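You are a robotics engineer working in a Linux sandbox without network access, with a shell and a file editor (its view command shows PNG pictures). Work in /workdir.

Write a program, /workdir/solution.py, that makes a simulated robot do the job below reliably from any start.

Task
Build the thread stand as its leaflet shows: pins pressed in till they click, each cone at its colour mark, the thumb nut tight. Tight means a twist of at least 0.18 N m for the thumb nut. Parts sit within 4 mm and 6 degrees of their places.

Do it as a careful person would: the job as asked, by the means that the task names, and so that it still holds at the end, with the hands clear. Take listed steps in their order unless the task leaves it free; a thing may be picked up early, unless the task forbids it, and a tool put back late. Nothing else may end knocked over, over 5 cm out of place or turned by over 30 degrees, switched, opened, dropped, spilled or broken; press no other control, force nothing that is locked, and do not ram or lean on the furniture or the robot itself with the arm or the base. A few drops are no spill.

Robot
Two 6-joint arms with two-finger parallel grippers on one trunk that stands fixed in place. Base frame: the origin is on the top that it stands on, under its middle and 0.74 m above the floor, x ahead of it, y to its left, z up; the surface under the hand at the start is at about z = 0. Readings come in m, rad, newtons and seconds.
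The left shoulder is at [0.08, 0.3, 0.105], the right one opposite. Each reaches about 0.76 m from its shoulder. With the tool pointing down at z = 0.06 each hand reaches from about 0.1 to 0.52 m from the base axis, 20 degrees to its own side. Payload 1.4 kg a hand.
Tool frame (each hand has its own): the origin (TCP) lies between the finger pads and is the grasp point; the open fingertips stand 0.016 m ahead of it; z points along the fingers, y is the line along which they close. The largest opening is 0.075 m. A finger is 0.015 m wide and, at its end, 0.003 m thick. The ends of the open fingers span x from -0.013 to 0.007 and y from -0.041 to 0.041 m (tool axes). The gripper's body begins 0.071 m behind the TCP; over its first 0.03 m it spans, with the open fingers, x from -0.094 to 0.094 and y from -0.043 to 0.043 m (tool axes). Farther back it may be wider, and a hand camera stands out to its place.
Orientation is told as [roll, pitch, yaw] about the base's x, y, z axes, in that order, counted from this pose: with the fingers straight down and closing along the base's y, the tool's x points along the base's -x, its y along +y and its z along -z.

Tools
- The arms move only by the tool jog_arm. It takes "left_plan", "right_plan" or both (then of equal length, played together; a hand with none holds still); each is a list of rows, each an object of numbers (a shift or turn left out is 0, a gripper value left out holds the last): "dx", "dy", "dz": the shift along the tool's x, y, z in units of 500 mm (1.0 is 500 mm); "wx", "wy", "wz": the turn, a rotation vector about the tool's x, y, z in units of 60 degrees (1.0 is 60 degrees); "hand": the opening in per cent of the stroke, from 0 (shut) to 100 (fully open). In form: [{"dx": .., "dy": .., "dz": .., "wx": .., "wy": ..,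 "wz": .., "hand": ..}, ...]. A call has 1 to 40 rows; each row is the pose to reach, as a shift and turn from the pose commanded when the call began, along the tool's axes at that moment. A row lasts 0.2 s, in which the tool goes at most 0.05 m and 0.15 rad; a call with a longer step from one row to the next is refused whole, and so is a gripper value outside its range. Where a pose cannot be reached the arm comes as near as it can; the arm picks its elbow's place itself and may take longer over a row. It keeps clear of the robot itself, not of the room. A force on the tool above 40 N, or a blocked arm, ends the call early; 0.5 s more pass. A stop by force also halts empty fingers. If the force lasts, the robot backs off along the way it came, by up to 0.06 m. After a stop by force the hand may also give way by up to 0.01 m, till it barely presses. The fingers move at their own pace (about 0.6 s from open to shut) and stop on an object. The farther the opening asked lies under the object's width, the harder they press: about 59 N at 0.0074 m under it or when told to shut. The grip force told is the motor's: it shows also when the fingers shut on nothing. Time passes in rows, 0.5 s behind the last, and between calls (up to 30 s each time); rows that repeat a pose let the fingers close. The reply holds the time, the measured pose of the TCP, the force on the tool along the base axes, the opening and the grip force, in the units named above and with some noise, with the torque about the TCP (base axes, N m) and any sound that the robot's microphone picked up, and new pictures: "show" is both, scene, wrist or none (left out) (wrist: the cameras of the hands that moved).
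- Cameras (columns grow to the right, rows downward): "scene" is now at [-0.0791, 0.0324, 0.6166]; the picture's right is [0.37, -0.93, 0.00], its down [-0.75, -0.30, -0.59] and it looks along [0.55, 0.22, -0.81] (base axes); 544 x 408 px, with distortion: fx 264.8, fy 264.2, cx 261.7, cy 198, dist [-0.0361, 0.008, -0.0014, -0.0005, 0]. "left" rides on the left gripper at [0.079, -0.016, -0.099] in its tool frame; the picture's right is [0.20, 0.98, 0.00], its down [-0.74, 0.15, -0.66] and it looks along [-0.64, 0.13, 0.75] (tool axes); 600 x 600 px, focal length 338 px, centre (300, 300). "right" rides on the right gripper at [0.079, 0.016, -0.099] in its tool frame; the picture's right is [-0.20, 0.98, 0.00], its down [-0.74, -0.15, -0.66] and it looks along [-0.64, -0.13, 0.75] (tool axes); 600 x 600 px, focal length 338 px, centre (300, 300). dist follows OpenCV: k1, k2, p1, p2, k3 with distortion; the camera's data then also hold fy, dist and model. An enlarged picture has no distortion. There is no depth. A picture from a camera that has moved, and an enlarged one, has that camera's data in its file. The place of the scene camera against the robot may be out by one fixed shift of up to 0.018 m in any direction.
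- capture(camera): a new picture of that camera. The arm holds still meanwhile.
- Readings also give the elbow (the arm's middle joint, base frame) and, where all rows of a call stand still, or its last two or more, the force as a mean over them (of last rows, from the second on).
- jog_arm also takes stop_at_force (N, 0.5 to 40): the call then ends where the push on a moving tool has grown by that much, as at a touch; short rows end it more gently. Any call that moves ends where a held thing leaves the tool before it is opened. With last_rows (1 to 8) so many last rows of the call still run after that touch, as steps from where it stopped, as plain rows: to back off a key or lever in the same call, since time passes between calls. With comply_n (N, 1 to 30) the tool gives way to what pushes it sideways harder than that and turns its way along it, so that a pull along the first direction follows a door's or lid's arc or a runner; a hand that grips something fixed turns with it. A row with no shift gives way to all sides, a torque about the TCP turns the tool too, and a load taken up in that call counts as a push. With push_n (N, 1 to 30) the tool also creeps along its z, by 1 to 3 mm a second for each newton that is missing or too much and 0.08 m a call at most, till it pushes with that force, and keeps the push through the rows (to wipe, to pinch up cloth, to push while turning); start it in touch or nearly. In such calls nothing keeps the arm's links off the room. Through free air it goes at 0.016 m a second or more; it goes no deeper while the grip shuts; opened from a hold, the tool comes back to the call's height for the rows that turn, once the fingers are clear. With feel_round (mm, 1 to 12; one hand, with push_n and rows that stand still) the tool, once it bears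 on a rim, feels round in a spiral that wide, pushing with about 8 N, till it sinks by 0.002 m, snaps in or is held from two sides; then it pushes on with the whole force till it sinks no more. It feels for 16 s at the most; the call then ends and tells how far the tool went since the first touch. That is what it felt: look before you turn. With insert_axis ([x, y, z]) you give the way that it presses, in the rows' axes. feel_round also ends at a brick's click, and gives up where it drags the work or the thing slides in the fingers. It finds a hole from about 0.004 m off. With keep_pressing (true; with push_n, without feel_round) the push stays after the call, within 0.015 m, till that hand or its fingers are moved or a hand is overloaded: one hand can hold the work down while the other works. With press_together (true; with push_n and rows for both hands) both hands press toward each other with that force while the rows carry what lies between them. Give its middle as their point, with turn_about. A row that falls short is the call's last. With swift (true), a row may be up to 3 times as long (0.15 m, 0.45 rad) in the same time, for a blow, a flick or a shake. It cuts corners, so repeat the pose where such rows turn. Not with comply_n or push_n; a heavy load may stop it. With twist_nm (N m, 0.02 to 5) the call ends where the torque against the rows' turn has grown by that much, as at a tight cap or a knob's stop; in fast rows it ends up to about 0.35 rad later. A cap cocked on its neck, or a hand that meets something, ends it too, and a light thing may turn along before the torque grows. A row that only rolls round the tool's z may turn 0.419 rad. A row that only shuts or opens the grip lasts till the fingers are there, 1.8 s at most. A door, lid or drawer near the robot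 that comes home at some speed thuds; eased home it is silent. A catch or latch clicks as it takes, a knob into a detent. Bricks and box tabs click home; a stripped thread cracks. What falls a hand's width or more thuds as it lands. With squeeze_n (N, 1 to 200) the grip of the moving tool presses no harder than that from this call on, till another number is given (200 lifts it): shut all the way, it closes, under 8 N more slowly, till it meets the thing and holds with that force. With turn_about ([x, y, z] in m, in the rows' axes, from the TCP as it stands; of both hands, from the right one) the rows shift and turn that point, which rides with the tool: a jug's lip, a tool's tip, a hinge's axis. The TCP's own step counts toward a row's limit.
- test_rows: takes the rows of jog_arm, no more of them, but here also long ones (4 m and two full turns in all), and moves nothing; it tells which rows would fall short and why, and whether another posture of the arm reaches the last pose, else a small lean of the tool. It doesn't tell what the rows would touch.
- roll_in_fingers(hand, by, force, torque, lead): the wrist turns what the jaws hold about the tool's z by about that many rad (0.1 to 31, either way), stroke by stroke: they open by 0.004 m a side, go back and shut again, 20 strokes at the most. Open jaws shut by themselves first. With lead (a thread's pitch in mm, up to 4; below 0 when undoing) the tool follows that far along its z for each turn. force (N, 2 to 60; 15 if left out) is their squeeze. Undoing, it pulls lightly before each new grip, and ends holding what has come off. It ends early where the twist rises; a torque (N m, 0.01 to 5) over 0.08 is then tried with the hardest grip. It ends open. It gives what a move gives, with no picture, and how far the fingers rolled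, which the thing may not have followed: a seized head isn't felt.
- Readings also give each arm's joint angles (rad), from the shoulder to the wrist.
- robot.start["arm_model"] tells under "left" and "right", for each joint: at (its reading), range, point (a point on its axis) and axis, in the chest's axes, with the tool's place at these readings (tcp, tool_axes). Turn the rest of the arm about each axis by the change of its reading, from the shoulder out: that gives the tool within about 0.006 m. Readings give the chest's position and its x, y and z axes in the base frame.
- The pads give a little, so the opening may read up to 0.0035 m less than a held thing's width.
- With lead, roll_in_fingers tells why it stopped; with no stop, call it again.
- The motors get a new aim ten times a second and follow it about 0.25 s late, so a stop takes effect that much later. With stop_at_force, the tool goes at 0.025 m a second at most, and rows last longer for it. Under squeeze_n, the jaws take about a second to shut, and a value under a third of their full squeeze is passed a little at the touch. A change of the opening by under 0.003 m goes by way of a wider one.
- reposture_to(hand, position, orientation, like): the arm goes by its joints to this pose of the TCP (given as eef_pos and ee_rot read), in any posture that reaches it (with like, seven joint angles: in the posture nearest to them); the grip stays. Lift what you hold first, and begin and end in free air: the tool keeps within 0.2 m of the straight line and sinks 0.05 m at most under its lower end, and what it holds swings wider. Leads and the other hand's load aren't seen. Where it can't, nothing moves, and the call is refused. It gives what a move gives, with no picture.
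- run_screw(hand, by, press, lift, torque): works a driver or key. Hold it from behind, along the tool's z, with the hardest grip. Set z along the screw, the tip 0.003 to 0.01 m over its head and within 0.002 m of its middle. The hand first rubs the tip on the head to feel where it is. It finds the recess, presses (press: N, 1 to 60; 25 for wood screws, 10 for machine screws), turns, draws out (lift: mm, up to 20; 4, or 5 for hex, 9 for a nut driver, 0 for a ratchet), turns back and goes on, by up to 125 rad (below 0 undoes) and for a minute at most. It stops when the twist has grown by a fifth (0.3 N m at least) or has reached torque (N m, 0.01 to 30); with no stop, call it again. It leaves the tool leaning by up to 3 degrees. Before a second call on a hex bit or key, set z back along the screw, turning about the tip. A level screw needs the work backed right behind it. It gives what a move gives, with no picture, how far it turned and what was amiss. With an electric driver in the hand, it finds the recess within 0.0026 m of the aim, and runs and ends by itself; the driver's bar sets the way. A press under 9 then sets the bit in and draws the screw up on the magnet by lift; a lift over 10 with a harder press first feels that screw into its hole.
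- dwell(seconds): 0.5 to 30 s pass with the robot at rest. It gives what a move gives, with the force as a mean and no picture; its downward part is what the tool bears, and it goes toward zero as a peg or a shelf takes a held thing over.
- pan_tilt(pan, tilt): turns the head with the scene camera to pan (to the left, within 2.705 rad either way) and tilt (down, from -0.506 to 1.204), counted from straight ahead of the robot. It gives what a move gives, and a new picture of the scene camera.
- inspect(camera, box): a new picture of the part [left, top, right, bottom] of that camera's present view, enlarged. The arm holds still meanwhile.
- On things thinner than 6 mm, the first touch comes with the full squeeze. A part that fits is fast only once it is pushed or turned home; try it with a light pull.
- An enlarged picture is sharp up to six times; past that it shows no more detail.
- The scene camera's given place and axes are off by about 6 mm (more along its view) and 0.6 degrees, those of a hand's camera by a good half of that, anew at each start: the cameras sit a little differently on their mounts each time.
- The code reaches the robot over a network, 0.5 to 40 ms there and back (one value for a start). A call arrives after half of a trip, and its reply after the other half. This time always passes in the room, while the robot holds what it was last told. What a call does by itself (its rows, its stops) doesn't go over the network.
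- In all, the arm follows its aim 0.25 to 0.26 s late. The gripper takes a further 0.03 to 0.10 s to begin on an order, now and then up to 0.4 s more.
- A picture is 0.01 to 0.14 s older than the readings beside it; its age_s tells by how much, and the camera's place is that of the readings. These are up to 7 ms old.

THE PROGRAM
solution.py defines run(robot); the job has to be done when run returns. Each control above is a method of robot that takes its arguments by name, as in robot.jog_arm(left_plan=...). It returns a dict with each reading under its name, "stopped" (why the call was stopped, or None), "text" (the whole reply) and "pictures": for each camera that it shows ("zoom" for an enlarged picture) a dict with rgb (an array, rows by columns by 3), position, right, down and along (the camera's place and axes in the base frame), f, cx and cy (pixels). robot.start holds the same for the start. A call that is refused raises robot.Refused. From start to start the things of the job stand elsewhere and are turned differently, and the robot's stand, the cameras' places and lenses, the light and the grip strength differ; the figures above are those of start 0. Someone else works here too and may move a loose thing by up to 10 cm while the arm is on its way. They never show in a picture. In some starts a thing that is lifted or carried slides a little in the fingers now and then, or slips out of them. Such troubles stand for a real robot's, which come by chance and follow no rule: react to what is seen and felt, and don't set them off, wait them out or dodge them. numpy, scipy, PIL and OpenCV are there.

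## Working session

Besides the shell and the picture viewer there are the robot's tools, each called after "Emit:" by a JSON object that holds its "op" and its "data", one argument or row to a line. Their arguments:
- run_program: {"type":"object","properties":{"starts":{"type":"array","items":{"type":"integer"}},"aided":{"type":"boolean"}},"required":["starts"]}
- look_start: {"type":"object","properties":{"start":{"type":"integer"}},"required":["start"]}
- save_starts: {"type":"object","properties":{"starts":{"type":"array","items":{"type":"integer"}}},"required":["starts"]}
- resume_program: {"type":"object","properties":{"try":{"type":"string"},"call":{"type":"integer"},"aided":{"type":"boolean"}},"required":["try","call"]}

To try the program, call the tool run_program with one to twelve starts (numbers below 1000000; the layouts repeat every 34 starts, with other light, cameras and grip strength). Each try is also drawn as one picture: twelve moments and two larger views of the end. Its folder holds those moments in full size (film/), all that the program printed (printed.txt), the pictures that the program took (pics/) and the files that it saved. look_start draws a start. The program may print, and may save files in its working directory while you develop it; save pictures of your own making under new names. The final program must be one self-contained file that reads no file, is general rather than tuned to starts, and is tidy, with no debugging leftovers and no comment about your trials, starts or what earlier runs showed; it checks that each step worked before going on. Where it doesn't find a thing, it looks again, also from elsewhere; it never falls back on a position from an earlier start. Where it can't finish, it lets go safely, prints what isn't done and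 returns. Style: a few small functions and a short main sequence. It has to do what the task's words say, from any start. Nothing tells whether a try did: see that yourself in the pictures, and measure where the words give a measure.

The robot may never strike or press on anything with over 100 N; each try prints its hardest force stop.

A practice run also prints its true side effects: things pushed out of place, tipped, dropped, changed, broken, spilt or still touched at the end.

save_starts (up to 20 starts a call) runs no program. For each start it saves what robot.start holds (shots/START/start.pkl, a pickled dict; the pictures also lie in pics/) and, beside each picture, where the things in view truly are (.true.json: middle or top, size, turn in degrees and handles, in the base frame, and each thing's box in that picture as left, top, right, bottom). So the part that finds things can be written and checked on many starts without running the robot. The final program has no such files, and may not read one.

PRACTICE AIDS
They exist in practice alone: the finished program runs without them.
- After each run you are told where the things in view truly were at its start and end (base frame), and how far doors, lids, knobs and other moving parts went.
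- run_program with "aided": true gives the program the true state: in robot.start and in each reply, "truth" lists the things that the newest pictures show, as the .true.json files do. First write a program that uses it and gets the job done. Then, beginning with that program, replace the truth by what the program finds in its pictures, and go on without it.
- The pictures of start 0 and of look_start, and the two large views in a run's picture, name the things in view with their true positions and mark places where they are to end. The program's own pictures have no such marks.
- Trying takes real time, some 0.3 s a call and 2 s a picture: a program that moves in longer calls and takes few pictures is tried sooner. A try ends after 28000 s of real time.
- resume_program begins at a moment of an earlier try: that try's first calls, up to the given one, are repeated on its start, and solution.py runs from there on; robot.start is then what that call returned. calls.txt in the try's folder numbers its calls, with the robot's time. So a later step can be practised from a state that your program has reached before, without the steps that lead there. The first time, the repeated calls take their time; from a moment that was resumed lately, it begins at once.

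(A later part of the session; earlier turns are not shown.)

```bash
cd /workdir && wc -l src/* && cat src/10_* src/20_* src/25_* src/30_*
```

```text
   217 src/10_geometry.py
    58 src/20_solids.py
   194 src/25_parts.py
   141 src/30_belief.py
   173 src/35_vision.py
   164 src/40_world.py
   248 src/45_arm.py
    93 src/50_grips.py
   328 src/55_finding.py
   234 src/60_handling.py
   247 src/70_fitting.py
   168 src/80_main.py
    49 src/exp0.py
    18 src/kin0.py
    28 src/kin1.py
  2360 total
"""Builds the thread stand: pins, dishes, holders, cones, mast, guide bar and thumb nut, in the leaflet's order.

The arms are soft and their readings are off, so every picture feeds one Kalman filter that holds the errors of
the arms and cameras together with the poses of the parts. Poses are 4 x 4 matrices; units are m, rad and N.
"""
from collections import namedtuple
from contextlib import suppress
from functools import cache, cached_property

import cv2
import numpy as np
from numpy.linalg import inv, norm
from scipy.optimize import linear_sum_assignment
from scipy.sparse.csgraph import dijkstra
from scipy.spatial.transform import Rotation

MM = 1e-3
DEG = np.pi / 180
UP = np.array([0.0, 0.0, 1.0])
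DOWN = np.diag([-1.0, 1.0, -1.0])


class Failed(Exception):
    """A step did not work out."""


class Stopped(Failed):
    """A move ended early."""


# ---------------------------------------------------------------- geometry

def turn(axis, angle):
    """Rotation matrices about a coordinate axis, for one angle or many."""
    angle = np.asarray(angle, float)
    i, j = (axis + 1) % 3, (axis + 2) % 3
    R = np.zeros(angle.shape + (3, 3))
    R[..., axis, axis] = 1
    R[..., i, i] = R[..., j, j] = np.cos(angle)
    R[..., j, i] = np.sin(angle)
    R[..., i, j] = -np.sin(angle)
    return R


def pose(p=(0, 0, 0), R=np.eye(3)):
    p = np.asarray(p, float)
    T = np.zeros(np.broadcast_shapes(p.shape[:-1], R.shape[:-2]) + (4, 4))
    T[..., :3, :3], T[..., :3, 3], T[..., 3, 3] = R, p, 1
    return T


def spin(angle):
    return pose(R=turn(2, angle))


def shifted(T, shift):
    return pose(T[..., :3, 3] + shift, T[..., :3, :3])


def nudge(x):
    """The pose for a six-vector of shift and rotation vector."""
    x = np.asarray(x, float)
    R = Rotation.from_rotvec(x[..., 3:].reshape(-1, 3)).as_matrix()
    return pose(x[..., :3], R.reshape(x.shape[:-1] + (3, 3)))


def six(T):
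    """The six-vector of a pose; undoes nudge."""
    w = Rotation.from_matrix(T[..., :3, :3].reshape(-1, 3, 3)).as_rotvec()
    return np.concatenate([T[..., :3, 3], w.reshape(T.shape[:-2] + (3,))], -1)


def carry(T, points):
    """Points (N x 3) taken through one pose or many."""
    return np.asarray(points, float) @ np.swapaxes(T[..., :3, :3], -1, -2) + T[..., None, :3, 3]


def point(T, p):
    return T[..., :3, :3] @ np.asarray(p, float) + T[..., :3, 3]


def unit(v):
    return v / np.maximum(norm(v, axis=-1, keepdims=True), 1e-12)


def wrap(angle, period=2 * np.pi):
    return (angle + period / 2) % period - period / 2


def heading(v):
    return np.arctan2(v[..., 1], v[..., 0])


def tilt(T):
    return np.arccos(np.clip(T[..., 2, 2], -1, 1))


def between(A, B, shares):
    """Poses on the straight way from A to B."""
    return A @ nudge(np.outer(shares, six(inv(A) @ B)))


@cache
def ring(count):
    angles = np.arange(count) * 2 * np.pi / count
    return np.c_[np.cos(angles), np.sin(angles), np.zeros(count)]


# ---------------------------------------------------------------- the arm's make

SIDE = {"left": 1, "right": -1}
OTHER = {"left": "right", "right": "left"}
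UPPER_ARM, FOREARM, WRIST, TOOL = 0.264, np.array([0.245, 0, 0.06]), 0.074, np.array([0.044, 0, 0.1663])
LOWEST = np.array([-2.58, -1.535, 0.45, -1.535, -1.40, -2.059])
HIGHEST = np.array([2.58, 2.059, 3.054, 1.535, 1.40, 2.059])
STROKE = 0.075


def shoulder(hand):
    return np.array([0.06, 0.3 * SIDE[hand], 0.105])


def chain(hand, q):
    """Tool pose, joint places and joint axes for joint angles (..., 6)."""
    q = np.asarray(q, float)
    R0 = turn(2, q[..., 0])
    R1 = R0 @ turn(1, q[..., 1])
    R2 = R1 @ turn(1, q[..., 2] - np.pi / 2)
    R3 = R2 @ turn(1, q[..., 3] - np.pi / 2)
    R = R3 @ turn(0, q[..., 4]) @ DOWN @ turn(2, q[..., 5])
    p1 = shoulder(hand) + 0.02 * R0[..., 0]
    p2 = p1 + UPPER_ARM * R1[..., 2]
    p3 = p2 + R2 @ FOREARM
    p4 = p3 - WRIST * R3[..., 2]
    places = np.stack([p1 - 0.02 * R0[..., 0], p1, p2, p3, p4, p4], -2)
    axes = np.stack([R0[..., 2], R0[..., 1], R0[..., 1], R0[..., 1], R3[..., 0], R[..., 2]], -2)
    return pose(p4 + R @ TOOL, R), places, axes


def forward(hand, q):
    return chain(hand, q)[0]


def jacobian(hand, q):
    T, places, axes = chain(hand, q)
    return np.vstack([np.cross(axes, T[:3, 3] - places).T, axes.T])


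def inverse(hand, T):
    """Joint angles for tool poses; a pose out of reach gives an elbow angle outside its range."""
    R = T[..., :3, :3]
    w = T[..., :3, 3] - R @ TOOL - shoulder(hand)
    swing = heading(w)
    local = turn(2, -swing) @ R
    sway = np.arcsin(np.clip(local[..., 1, 2], -1, 1))
    pitch = np.arctan2(-local[..., 0, 2], -local[..., 2, 2])
    roll = heading((np.swapaxes(turn(1, pitch) @ turn(0, sway) @ DOWN, -1, -2) @ local)[..., 0])
    out = np.hypot(w[..., 0], w[..., 1]) - 0.02 + WRIST * np.sin(pitch)
    high = w[..., 2] + WRIST * np.cos(pitch)
    fore = norm(FOREARM)
    bend = np.arccos(np.clip((out ** 2 + high ** 2 - UPPER_ARM ** 2 - fore ** 2) / (2 * UPPER_ARM * fore), -1, 1))
    lift = np.arctan2(out, high) - np.arctan2(fore * np.sin(bend), UPPER_ARM + fore * np.cos(bend))
    elbow = bend + np.arctan2(FOREARM[2], FOREARM[0])
    return np.stack([swing, lift, elbow, pitch + np.pi - lift - elbow, sway, roll], -1)


def leeway(q):
    """How far the joints are from the ends of their ranges, and the wrist from the arm's upright axis."""
    a, b, c = np.moveaxis(np.cumsum(q[..., 1:4], -1), -1, 0)
    out = 0.02 + UPPER_ARM * np.sin(a) + FOREARM[0] * np.sin(b) - FOREARM[2] * np.cos(b) + WRIST * np.sin(c)
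    return np.minimum(np.minimum(q - LOWEST, HIGHEST - q).min(-1), (out - 0.07) * 6)


def weight_torques(T, places, axes):
    """Rough torques of the arm's own weight about its joints."""
    middles = np.concatenate([(places[..., 1:5, :] + places[..., 2:6, :]) / 2,
                              point(T, [-0.03, 0, -0.09])[..., None, :]], -2)
    weights = np.triu(np.ones((6, 5)), -1) * [12.7, 9.8, 4.4, 3.4, 6.9]
    levers = weights @ middles - weights.sum(1)[:, None] * places
    return (np.cross(levers, -UP) * axes).sum(-1)


def finger_balls():
    """Balls (x, y, z, radius) that fill the finger on the +y side of the shut gripper."""
    balls = []
    for z, thick, back, count in ((14.3, 3.4, -7, 3), (8, 5, -12, 3), (0, 7, -20, 4), (-10, 9, -29, 4),
                                  (-22, 13, -39, 4), (-36, 19, -52, 4), (-52, 26, -70, 4), (-66, 30, -97, 5)):
        balls += [(x, thick / 2, z, thick / 2) for x in np.linspace(8 - thick * 0.45, back + thick * 0.45, count)]
    return np.array(balls) * MM


FINGER_BALLS = finger_balls()
BODY_BALLS = np.array([(x, y, -81, 14) for x in (-84, -64, -44, -24, -4) for y in (-33, -11, 11, 33)]
                      + [(-44, 0, -115, 33), (-44, 0, -145, 33), (-84, 0, -103, 20)]) * MM
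CAMERA_BALLS = np.array([(0, 5, -124, 11), (20, 8, -121, 11), (40, 11, -119, 11), (60, 14, -116, 11),
                         (87, 17, -110, 23)]) * MM
LINK_RADII = np.array([48, 48, 48, 48, 62, 44, 40, 40, 40, 40, 46, 42, 48]) * MM


def hand_balls(hand, width):
    finger = FINGER_BALLS + [0, width / 2, 0, 0]
    return np.vstack([finger, finger * [1, -1, 1, 1], BODY_BALLS, CAMERA_BALLS * [1, -SIDE[hand], 1, 1]])


def arm_balls(hand, q, width, load=None):
    """Centres (..., N, 3) and radii of balls that fill the links, then the hand, then its load."""
    T, places, axes = chain(hand, q)
    p1, p2, p3, p4 = (places[..., k, :] for k in (1, 2, 3, 4))
    links = [p1 + (p2 - p1) * share for share in (0.1, 0.32, 0.55, 0.78, 1)]
    links += [p2 + (p3 - p2) * share for share in (0.22, 0.38, 0.54, 0.7, 0.85, 1)]
    links += [p4, p4 + 0.066 * axes[..., 4, :]]
    local = hand_balls(hand, width)
    if load is not None:
        local = np.vstack([local, load])
    return np.concatenate([np.stack(links, -2), carry(T, local[:, :3])], -2), np.r_[LINK_RADII, local[:, 3]]


# ---------------------------------------------------------------- solids, each as 14 planes that face outward

def frustum(z0, r0, z1, r1):
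    normals = unit(ring(12) + UP * (r0 - r1) / (z1 - z0))
    sides = np.c_[normals, -(normals * (ring(12) * r0 + UP * z0)).sum(1) * MM]
    return np.vstack([sides, [0, 0, 1, -z1 * MM], [0, 0, -1, z0 * MM]])


def wrapped(corners, normals):
    normals = unit(np.resize(np.array(normals, float), (14, 3)))
    return np.c_[normals, -(normals @ np.transpose(corners)).max(1) * MM]


def block(xs, ys, zs):
    return wrapped([(x, y, z) for x in xs for y in ys for z in zs], np.vstack([ring(8), ring(4) + UP, UP, -UP]))


def placed(solids, T):
    return np.asarray(solids) @ inv(T)


def distance(points, solids):
    """Distance of points (..., 3) from the nearest solid, below zero inside."""
    flat = points.reshape(-1, 3).astype("f4")
    planes = solids.transpose(1, 0, 2).reshape(-1, 4).astype("f4")
    depths = planes[:, :3] @ flat.T + planes[:, 3:]
    return depths.reshape(14, len(solids), -1).max(0).min(0).reshape(points.shape[:-1])


def hidden(eye, points, solids, grown=0.0):
    """Which points lie behind a solid as seen from the eye."""
    at_eye = (solids[..., :3] @ eye + solids[..., 3] - grown)[..., None].astype("f4")
    rate = solids[..., :3].astype("f4") @ (points - eye).T.astype("f4") + 1e-12
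    near = ~((at_eye[..., 0] > 0) & ((at_eye + rate).min(2, initial=1) > 0)).any(1)
    at_eye, rate = at_eye[near], rate[near]
    share = -at_eye / rate
    enter = np.where(rate < 0, share, 0).max(1)
    leave = np.where(rate > 0, share, 1).min(1)
    return (np.maximum(enter, 0) < np.minimum(leave, 1)).any(0)


def sight_gap(eye, points, centres, radii):
    """By how much the lines of sight to points (N x 3) clear balls (..., M, 3)."""
    rays = points - eye
    along = np.clip((centres - eye) @ unit(rays).T, 0, norm(rays, axis=1))
    square = ((centres - eye) ** 2).sum(-1)[..., None] - 2 * along * ((centres - eye) @ unit(rays).T) + along ** 2
    return (np.sqrt(np.maximum(square, 0)) - radii[:, None]).min(-2)


def hand_solids(width):
    """The fingers and the gripper's body in the tool frame."""
    corners = np.array([(7, 0, 16), (7, 3, 16), (-6, 0, 16), (-6, 3, 16), (9, 0, -68), (9, 27, -68),
                        (-84, 0, -68), (-84, 34, -68)]) + [0, width / 2 / MM, 0]
    normals = np.array([(1, 0, 0.024), (0, -1, 0), (0, 1, 0.286), (0.07, 1, 0.286), (-1, 0, 0.93), UP, -UP])
    return np.array([wrapped(corners * [1, side, 1], normals * [1, side, 1]) for side in (1, -1)]
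                    + [block((-97, 9), (-48, 48), (-170, -62))])


# ---------------------------------------------------------------- the parts' make (lengths in the tables are mm)

# How the inside of an edge differs from its outside: weights on log red, log green, log blue and saturation.
DARK, LIGHT, VIVID, ANY = (-.33, -.33, -.33, 0), (.33, .33, .33, 0), (0, 0, 0, .6), (0, 0, 0, 0)
BRASS, WOOD = (.1, -.2, -.6, 0), (.5, 0, -.6, 0)
THREAD = {"yellow": (.3, .3, -.6, .1), "green": (-.5, .5, 0, .1), "red": (.6, -.6, 0, .1), "blue": (-.5, -.1, .6, .1)}

BASE_TOP, SOCKET_TOP, RACK_TOP, BOARD_TOP = 0.018, 0.035, 0.016, 0.012
HOLES = (-0.13, -0.052, 0.052, 0.13)
MARK_Y = -0.051
RACK_PINS = [(0.035, y, 0.004) for y in (0.05, 0, -0.05, -0.1)]
RACK_MAST, RACK_BAR = (0.11, -0.085, 0.004), (0, 0.102, 0.024)


def edge(points, along, inward, shade):
    """Rows of edge points: place, direction along the edge, direction to its inside, and the shade."""
    rows = np.empty((len(points), 13))
    rows[:, :3], rows[:, 3:6], rows[:, 6:9], rows[:, 9:] = points * MM, along, inward, shade
    return rows


def line_edge(a, b, inward, shade, count):
    return edge(a + np.outer((np.arange(count) + 0.5) / max(count, 1), np.subtract(b, a)), unit(np.subtract(b, a)), inward, shade)


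def circle_edge(centre, radius, shade, count, inward=-1, upward=0):
    return edge(centre + radius * ring(count), ring(count)[:, (1, 0, 2)] * (-1, 1, 0), inward * ring(count) + upward * UP, shade)


def bore(eye, radius, height, count, least_slope=0.25):
    """The end of a dark bore along the axis that faces the eye."""
    end = UP * height * (eye[2] > 0)
    return circle_edge(end, radius, DARK, count * (abs(unit(eye - end * MM)[2]) > least_slope))


def oblong_edge(centre, half_x, half_y, shade, count_x, count_y, corner=0):
    rows = []
    for s in (1, -1):
        rows.append(line_edge(np.add(centre, (corner - half_x, s * half_y, 0)),
                              np.add(centre, (half_x - corner, s * half_y, 0)), (0, -s, 0), shade, count_x))
        rows.append(line_edge(np.add(centre, (s * half_x, corner - half_y, 0)),
                              np.add(centre, (s * half_x, half_y - corner, 0)), (-s, 0, 0), shade, count_y))
    return np.vstack(rows)


def turned_outline(eye, profile, shade, step, count=24):
    """Outline of a convex turned body, whose profile lists (z, radius), as seen from the eye."""
    eye = eye / MM
    full = np.array([(profile[0][0], 0)] + list(profile) + [(profile[-1][0], 0)], float)
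    slopes = unit(np.diff(full, axis=0))
    facing = [dz * (ring(count) @ eye - r) - dr * (eye[2] - z) > 0 for (z, r), (dz, dr) in zip(full, slopes)]
    rows = []
    for k, (z, r) in enumerate(profile):
        dz, dr = slopes[k] + slopes[k + 1]
        rows.append(circle_edge(UP * z, r, shade, count, -dz, dr)[facing[k] != facing[k + 1]])
    for (z0, r0), (z1, r1), (dz, dr) in zip(profile, profile[1:], slopes[1:]):
        cosine = (r0 + dr / dz * (eye[2] - z0)) / max(norm(eye[:2]), 1e-6)
        if abs(cosine) < 1:
            for side in (1, -1):
                out = turn(2, heading(eye) + side * np.arccos(cosine))[:, 0]
                rows.append(line_edge(out * r0 + UP * z0, out * r1 + UP * z1, -out, shade, int((z1 - z0) / step) + 1))
    return np.vstack(rows)


def block_outline(eye, centre, half, shade, counts, creases=False):
    """Outline of a block as seen from the eye, if asked with the creases between the faces that show."""
    rows, axes = [], np.diag(half).astype(float)
    for k in range(3):
        for a in (axes[k - 1], -axes[k - 1]):
            for b in (axes[k - 2], -axes[k - 2]):
                middle = centre + a + b
                least, most = np.sort(unit(np.array([a, b])) @ unit(eye / MM - middle))
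                if least <= 0 < most or creases and least > 0.13:
                    rows.append(line_edge(middle - axes[k], middle + axes[k], -unit(a) - unit(b), shade, counts[k]))
    return np.vstack(rows)


def finger_edges(width):
    """Outline of the open fingers in the tool frame, as their own camera sees it."""
    corners = np.array([(7.4, 11.4, -25.4), (7.4, 7.8, -17.4), (6.8, 5.9, -9.4), (6.7, 2.9, 8.6), (6.9, 1.9, 13),
                        (6.4, 1.2, 14.4), (5.3, -0.25, 14.9), (-4.7, -0.3, 14.9), (-12.1, -0.3, 6.6),
                        (-19, -0.3, -1.4), (-32.8, 0.6, -17.4), (-54, 1.9, -41.4)]) + [0, width / 2 / MM, 0]
    inward = np.repeat([(0, -1, 0), (-1, 0, -1), (0, 1, 0)], [4, 2, 5], axis=0)
    return np.vstack([line_edge(a * side, b * side, to * side, DARK, int(2 + norm(a - b) / 5))
                      for side in ([1, 1, 1], [1, -1, 1]) for a, b, to in zip(corners, corners[1:], inward)])


def base_edges(eye, colour):
    rows = [oblong_edge((0, 0, 35), 8.2, 6.2, DARK, 4, 3)]
    for x in np.array(HOLES) / MM:
        rows += [circle_edge((x, 0, 18), 6.2, DARK, 16), oblong_edge((x, MARK_Y / MM, 18), 20, 10, VIVID, 7, 4)]
    rim = oblong_edge((0, -8, 18), 165, 60, DARK, 20, 6, corner=14)
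    return rows + [rim[((eye - rim[:, :3]) * rim[:, 6:9]).sum(1) > 0.02]]


def rack_edges(eye, colour):
    return [block_outline(eye, (0, 0, 8), (145, 125, 8), WOOD, (30, 26, 0))] + [
        circle_edge((x / MM, y / MM, 16), 6.3, DARK, 10) for x, y, _ in RACK_PINS]


def board_edges(eye, colour):
    return [block_outline(eye, (0, 0, 6), (130, 125, 6), WOOD, (26, 26, 0))]


def pin_edges(eye, colour):
    return [turned_outline(eye, [(0, 5), (1, 6), (12, 6)], DARK, 1.5, 40),
            turned_outline(eye, [(12, 4), (88, 4), (96, 2)], ANY, 3, 0)]


def dish_edges(eye, colour):
    count = 56 * (eye[2] - 0.013 > 0.15 * norm(eye))
    return [turned_outline(eye, [(0, 29), (13, 29)], ANY, 4, 40), bore(eye, 4.6, 3.5, 16, 0.45),
            circle_edge(UP * 13, 29, LIGHT, count), circle_edge(UP * 13, 26.5, LIGHT, count, 1)]


def holder_edges(eye, colour):
    return [turned_outline(eye, [(0, 17.5), (10.5, 17.4), (40, 11.8)], DARK, 2, 56), bore(eye, 4.55, 40, 24)]


def cone_edges(eye, colour):
    rows = [turned_outline(eye, [(6, 22), (9.5, 24.5), (97.5, 18.8), (103, 14)], THREAD[colour], 3, 36),
            circle_edge(UP * 103, 14, THREAD[colour], 20, 1, -1),
            turned_outline(eye, [(0, 24.5), (2.5, 24.5)], ANY, 4, 32),
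            turned_outline(eye, [(100, 14.2), (110, 13.5)], ANY, 4, 20)]
    if eye[2] - 0.11 > 0.1 * norm(eye):
        rows.append(circle_edge(UP * 110, 11, DARK, 20))
    if eye[2] < -0.1 * norm(eye):
        rows.append(circle_edge(UP * 0, 18, DARK, 28))
    return rows


def mast_edges(eye, colour):
    return [block_outline(eye, (0, 0, 102.5), (8, 6, 102.5), ANY, (8, 6, 34), creases=True),
            block_outline(eye, (0, 0, 208.5), (5, 5, 3.5), ANY, (0, 0, 4)),
            turned_outline(eye, [(212, 3), (223.5, 3), (225, 2)], ANY, 2, 16)]


def bar_edges(eye, colour):
    face, count = 8 * (eye[2] > 0), int(abs(eye[2]) > 0.2 * norm(eye))
    rows = [block_outline(eye, (0, 0, 4), (136, 9, 4), ANY, (40, 0, 0), creases=True),
            oblong_edge(UP * face, 5.4, 5.4, DARK, 3 * count, 4 * count)]
    return rows + [circle_edge((x / MM, 0, face), 6, LIGHT, 12 * count) for x in HOLES]


def nut_edges(eye, colour):
    shade = BRASS if abs(unit(eye)[2]) > 0.35 else ANY
    wheel, collar = (turned_outline(eye, [(low, r), (high, r)], shade, 2, 4 * round(r)) for low, high, r in ((5, 15, 13.8), (0, 5, 7)))
    return [wheel, collar[collar[:, 2] < 0.004], bore(eye, 3.2, 15, 24)]


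def column(heights, radii):
    return [(0, 0, z, r) for z, r in np.broadcast(heights, radii)]


# For each kind: its edges, the solids that hold it and balls (x, y, z, radius) that fill it.
KINDS = {
    "base": (base_edges, [block((-165, 165), (-68, 52), (0, 18)), block((-15, 15), (-14, 14), (18, 35))],
             [(x, -8, 10, 60) for x in (-120, 0, 120)]),
    "rack": (rack_edges, [block((-145, 145), (-125, 125), (0, 16))]
             + [block((x - 6, x + 6), (84, 120), (16, 24)) for x in (-90, 90)], column(8, 180)),
    "board": (board_edges, [block((-130, 130), (-125, 125), (0, 12))], column(6, 160)),
    "pin": (pin_edges, [frustum(0, 6, 12, 6), frustum(12, 4, 96, 4)], column(np.linspace(6, 91, 11), 5)),
    "dish": (dish_edges, [frustum(0, 29, 13, 29)], [(x, y, 6.5, 6.5) for x, y, _ in 23 * ring(16)]),
    "holder": (holder_edges, [frustum(0, 17.5, 10, 17.4), frustum(10, 17.4, 40, 11.8)], [(x, y, 7, 7) for x, y, _ in 11 * ring(8)] + column(28, 14)),
    "cone": (cone_edges, [frustum(0, 25, 98, 18.8), frustum(98, 14.4, 110, 13.6)],
             [(x, y, 9, 9) for x, y, _ in 17 * ring(8)] + column([26, 46, 65, 82, 97], [24, 23, 21.5, 20, 17])),
    "mast": (mast_edges, [block((-8, 8), (-6, 6), (0, 205)), frustum(205, 3, 225, 3)],
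             column(np.linspace(9, 217, 17), 9)),
    "bar": (bar_edges, [block((-142, 142), (-9, 9), (0, 8))],
            [(x, y, 4, 5) for x in np.linspace(-138, 138, 21) for y in (-5, 5)]),
    "nut": (nut_edges, [frustum(5, 14, 15, 14)], [(x, y, 7.5, 7.5) for x, y, _ in 7 * ring(6)]),
}


class Part:
    """A thing of the job. Its pose is kept in the frame of its parent: the room (None), a hand or another part."""

    def __init__(self, kind, colour=None):
        self.kind, self.colour = kind, colour
        self.name = f"{colour} {kind}" if colour else kind
        self.solids = np.array(KINDS[kind][1])
        self.balls = np.array(KINDS[kind][2], float) * MM
        self.middle = (self.balls[:, :3].min(0) + self.balls[:, :3].max(0)) / 2
        self.size = (norm(self.balls[:, :3] - self.middle, axis=1) + self.balls[:, 3]).max()
        self.parent, self.anchor, self.astray, self.fitted = None, np.eye(4), False, False

    def edges(self, eye):
        """The edge rows that the part doesn't hide itself, for an eye given in the part's frame."""
        rows = np.vstack(KINDS[self.kind][0](eye, self.colour))
        if self.kind == "dish":
            return rows
        return rows[~hidden(eye, rows[:, :3] + 0.003 * unit(eye - rows[:, :3]), self.solids, -0.001)]


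# ---------------------------------------------------------------- what is known, and how well

LOCAL_ERROR = np.array([2.5, 1.5, 1.5, 2.5, 3, 2.5]) * 1e-3
HEAD_ERROR = np.array([0.3, 0.3, 0.3, 1.5, 1.5, 1.5]) * 1e-3
HOME = np.array([0, 0.43, 1.33, 1.38, 0, 0])


def spread(sigmas, frame=np.eye(4)):
    """Covariance of a pose error whose sigmas (mm and degrees) are given in another frame."""
    R = frame[:3, :3]
    lever = np.cross(frame[:3, 3], R.T).T
    A = np.block([[R, lever], [np.zeros((3, 3)), R]]) * sigmas * np.repeat([MM, DEG], 3)
    return A @ A.T


def in_series(matrix, other):
    """The inverse of (the inverse of a matrix, plus another); it works for singular matrices too."""
    return np.linalg.solve(np.eye(len(matrix)) + matrix @ other, matrix)


class Belief:
    """Kalman filter over six-vectors: the errors of the arms, of the cameras and of the parts' poses."""

    def __init__(self):
        self.x, self.P, self.slots = np.zeros(0), np.zeros((0, 0)), {}
        self.last_seen_from = {}
        for hand in SIDE:
            self.reset((hand, "zero"), np.diag([.008, .008, .008, .07, .05, .05]) ** 2)
            self.reset((hand, "sag"), np.diag([1e-5, 5e-4, .001, .003, .008, .005]) ** 2, [0, 7e-4, .0012, .005, .012, 0])
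            self.reset((hand, "foot"), spread([2, 2, 2.5, 0.4, 0.5, 0.3]), [0, 0, 0, 0, -0.01, 0])
            self.reset((hand, "local"), np.diag(LOCAL_ERROR) ** 2)
            self.reset((hand, "mount"), spread([2.5, 2.5, 5, 0.25, 0.25, 0.25]))
        self.reset(("scene", "shift"), spread([11, 11, 11, 0.01, 0.01, 0.01]))
        self.reset(("scene", "mount"), spread([4, 4, 8, 0.5, 0.5, 0.5]))
        self.reset(("scene", "local"), np.diag(HEAD_ERROR) ** 2)

    def __getitem__(self, key):
        return self.x[self.slots[key]]

    def reset(self, key, covariance, mean=0):
        if key not in self.slots:
            self.slots[key] = len(self.x) + np.arange(6)
            self.x, self.P = np.pad(self.x, (0, 6)), np.pad(self.P, (0, 6))
        self.fade(key, 0, covariance)
        self.x[self.slots[key]] = mean

    def fade(self, key, kept, covariance):
        """Keeps only a share of what is known about a six-vector and adds new doubt."""
        at = self.slots[key]
        self.x[at] *= kept
        self.P[:, at] *= kept
        self.P[at] *= np.reshape(kept, (-1, 1))
        self.P[np.ix_(at, at)] += covariance

    def doubt(self, part, sigmas, frame=np.eye(4)):
        self.fade(part, 1, spread(sigmas, frame))

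    def put(self, part, anchor, sigmas, parent=None, frame=np.eye(4)):
        part.parent, part.anchor = parent, anchor
        self.reset(part, spread(sigmas, frame))

    def rebase(self, part):
        """Takes a part's estimated error into its anchor."""
        at, move = self.slots[part], nudge(self[part])
        back = np.kron(np.eye(2), move[:3, :3].T)
        part.anchor, self.x[at] = part.anchor @ move, 0
        self.P[at] = back @ self.P[at]
        self.P[:, at] = self.P[:, at] @ back.T

    def moved_to(self, camera, state):
        """An arm or the head has moved, so a share of its small local error is new."""
        step = abs(state - self.last_seen_from.get(camera, state))
        if camera not in self.last_seen_from or step.max() > 0.0025:
            self.last_seen_from[camera] = state
            kept = 0 if camera == "scene" else np.exp(-(step + 0.005) / 0.1)
            sigmas = HEAD_ERROR if camera == "scene" else LOCAL_ERROR
            self.fade((camera, "local"), kept, np.diag(sigmas ** 2 * (1 - kept ** 2)))

    def joint_error(self, hand, q):
        return self[hand, "zero"] + self[hand, "sag"] * weight_torques(*chain(hand, q)) + self[hand, "local"]

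    def footing(self, hand):
        """Where the arm's foot truly stands, against where its readings put it."""
        error = nudge(self[hand, "foot"])
        at_home = forward(hand, [HOME, HOME + self.joint_error(hand, HOME) - self[hand, "local"]])[:, :3, 3]
        return shifted(error, at_home[0] - error[:3, :3] @ at_home[1])

    def tool(self, hand, q):
        """True tool poses for motor angles."""
        return self.footing(hand) @ forward(hand, q + self.joint_error(hand, q))

    def motors(self, hand, T):
        """Motor angles for true tool poses."""
        true = inverse(hand, inv(self.footing(hand)) @ T)
        return true - self.joint_error(hand, true - self[hand, "zero"])

    def own(self, part):
        """The part's pose in its parent's frame."""
        return part.anchor @ nudge(self[part])

    def where(self, part, joints):
        if part.parent is None:
            return self.own(part)
        if part.parent in SIDE:
            return self.tool(part.parent, joints[part.parent]) @ self.own(part)
        return self.where(part.parent, joints) @ self.own(part)

    def camera(self, view):
        if view.name == "scene":
            return nudge(self["scene", "shift"]) @ view.told @ nudge(self["scene", "mount"] + self["scene", "local"])
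        return self.tool(view.name, view.joints[view.name]) @ view.mount @ nudge(self[view.name, "mount"])

    def concerning(self, owner):
        """Indices of all that bears on the pose of a part, a hand or a camera."""
        if owner is None:
            return []
        if isinstance(owner, Part):
            return list(self.slots[owner]) + self.concerning(owner.parent)
        return [i for key, at in self.slots.items() if isinstance(key, tuple) and key[0] == owner for i in at]

    def linearise(self, predict, *owners):
        """A predicted pose and how it changes, in its own frame, with the state."""
        T, H = predict(), np.zeros((6, len(self.x)))
        at = sorted({i for owner in owners for i in self.concerning(owner)})
        nearby = []
        for i in at:
            self.x[i] += 1e-6
            nearby.append(predict())
            self.x[i] -= 1e-6
        H[:, at] = six(inv(T) @ np.array(nearby)).T / 1e-6
        return T, H

    def update(self, H, error, information):
        """Takes in a measured pose error with its information matrix."""
        cross = self.P @ H.T
        gain = cross @ in_series(information, H @ cross)
        self.x += gain @ error
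        self.P -= gain @ cross.T
        self.P = (self.P + self.P.T) / 2
```

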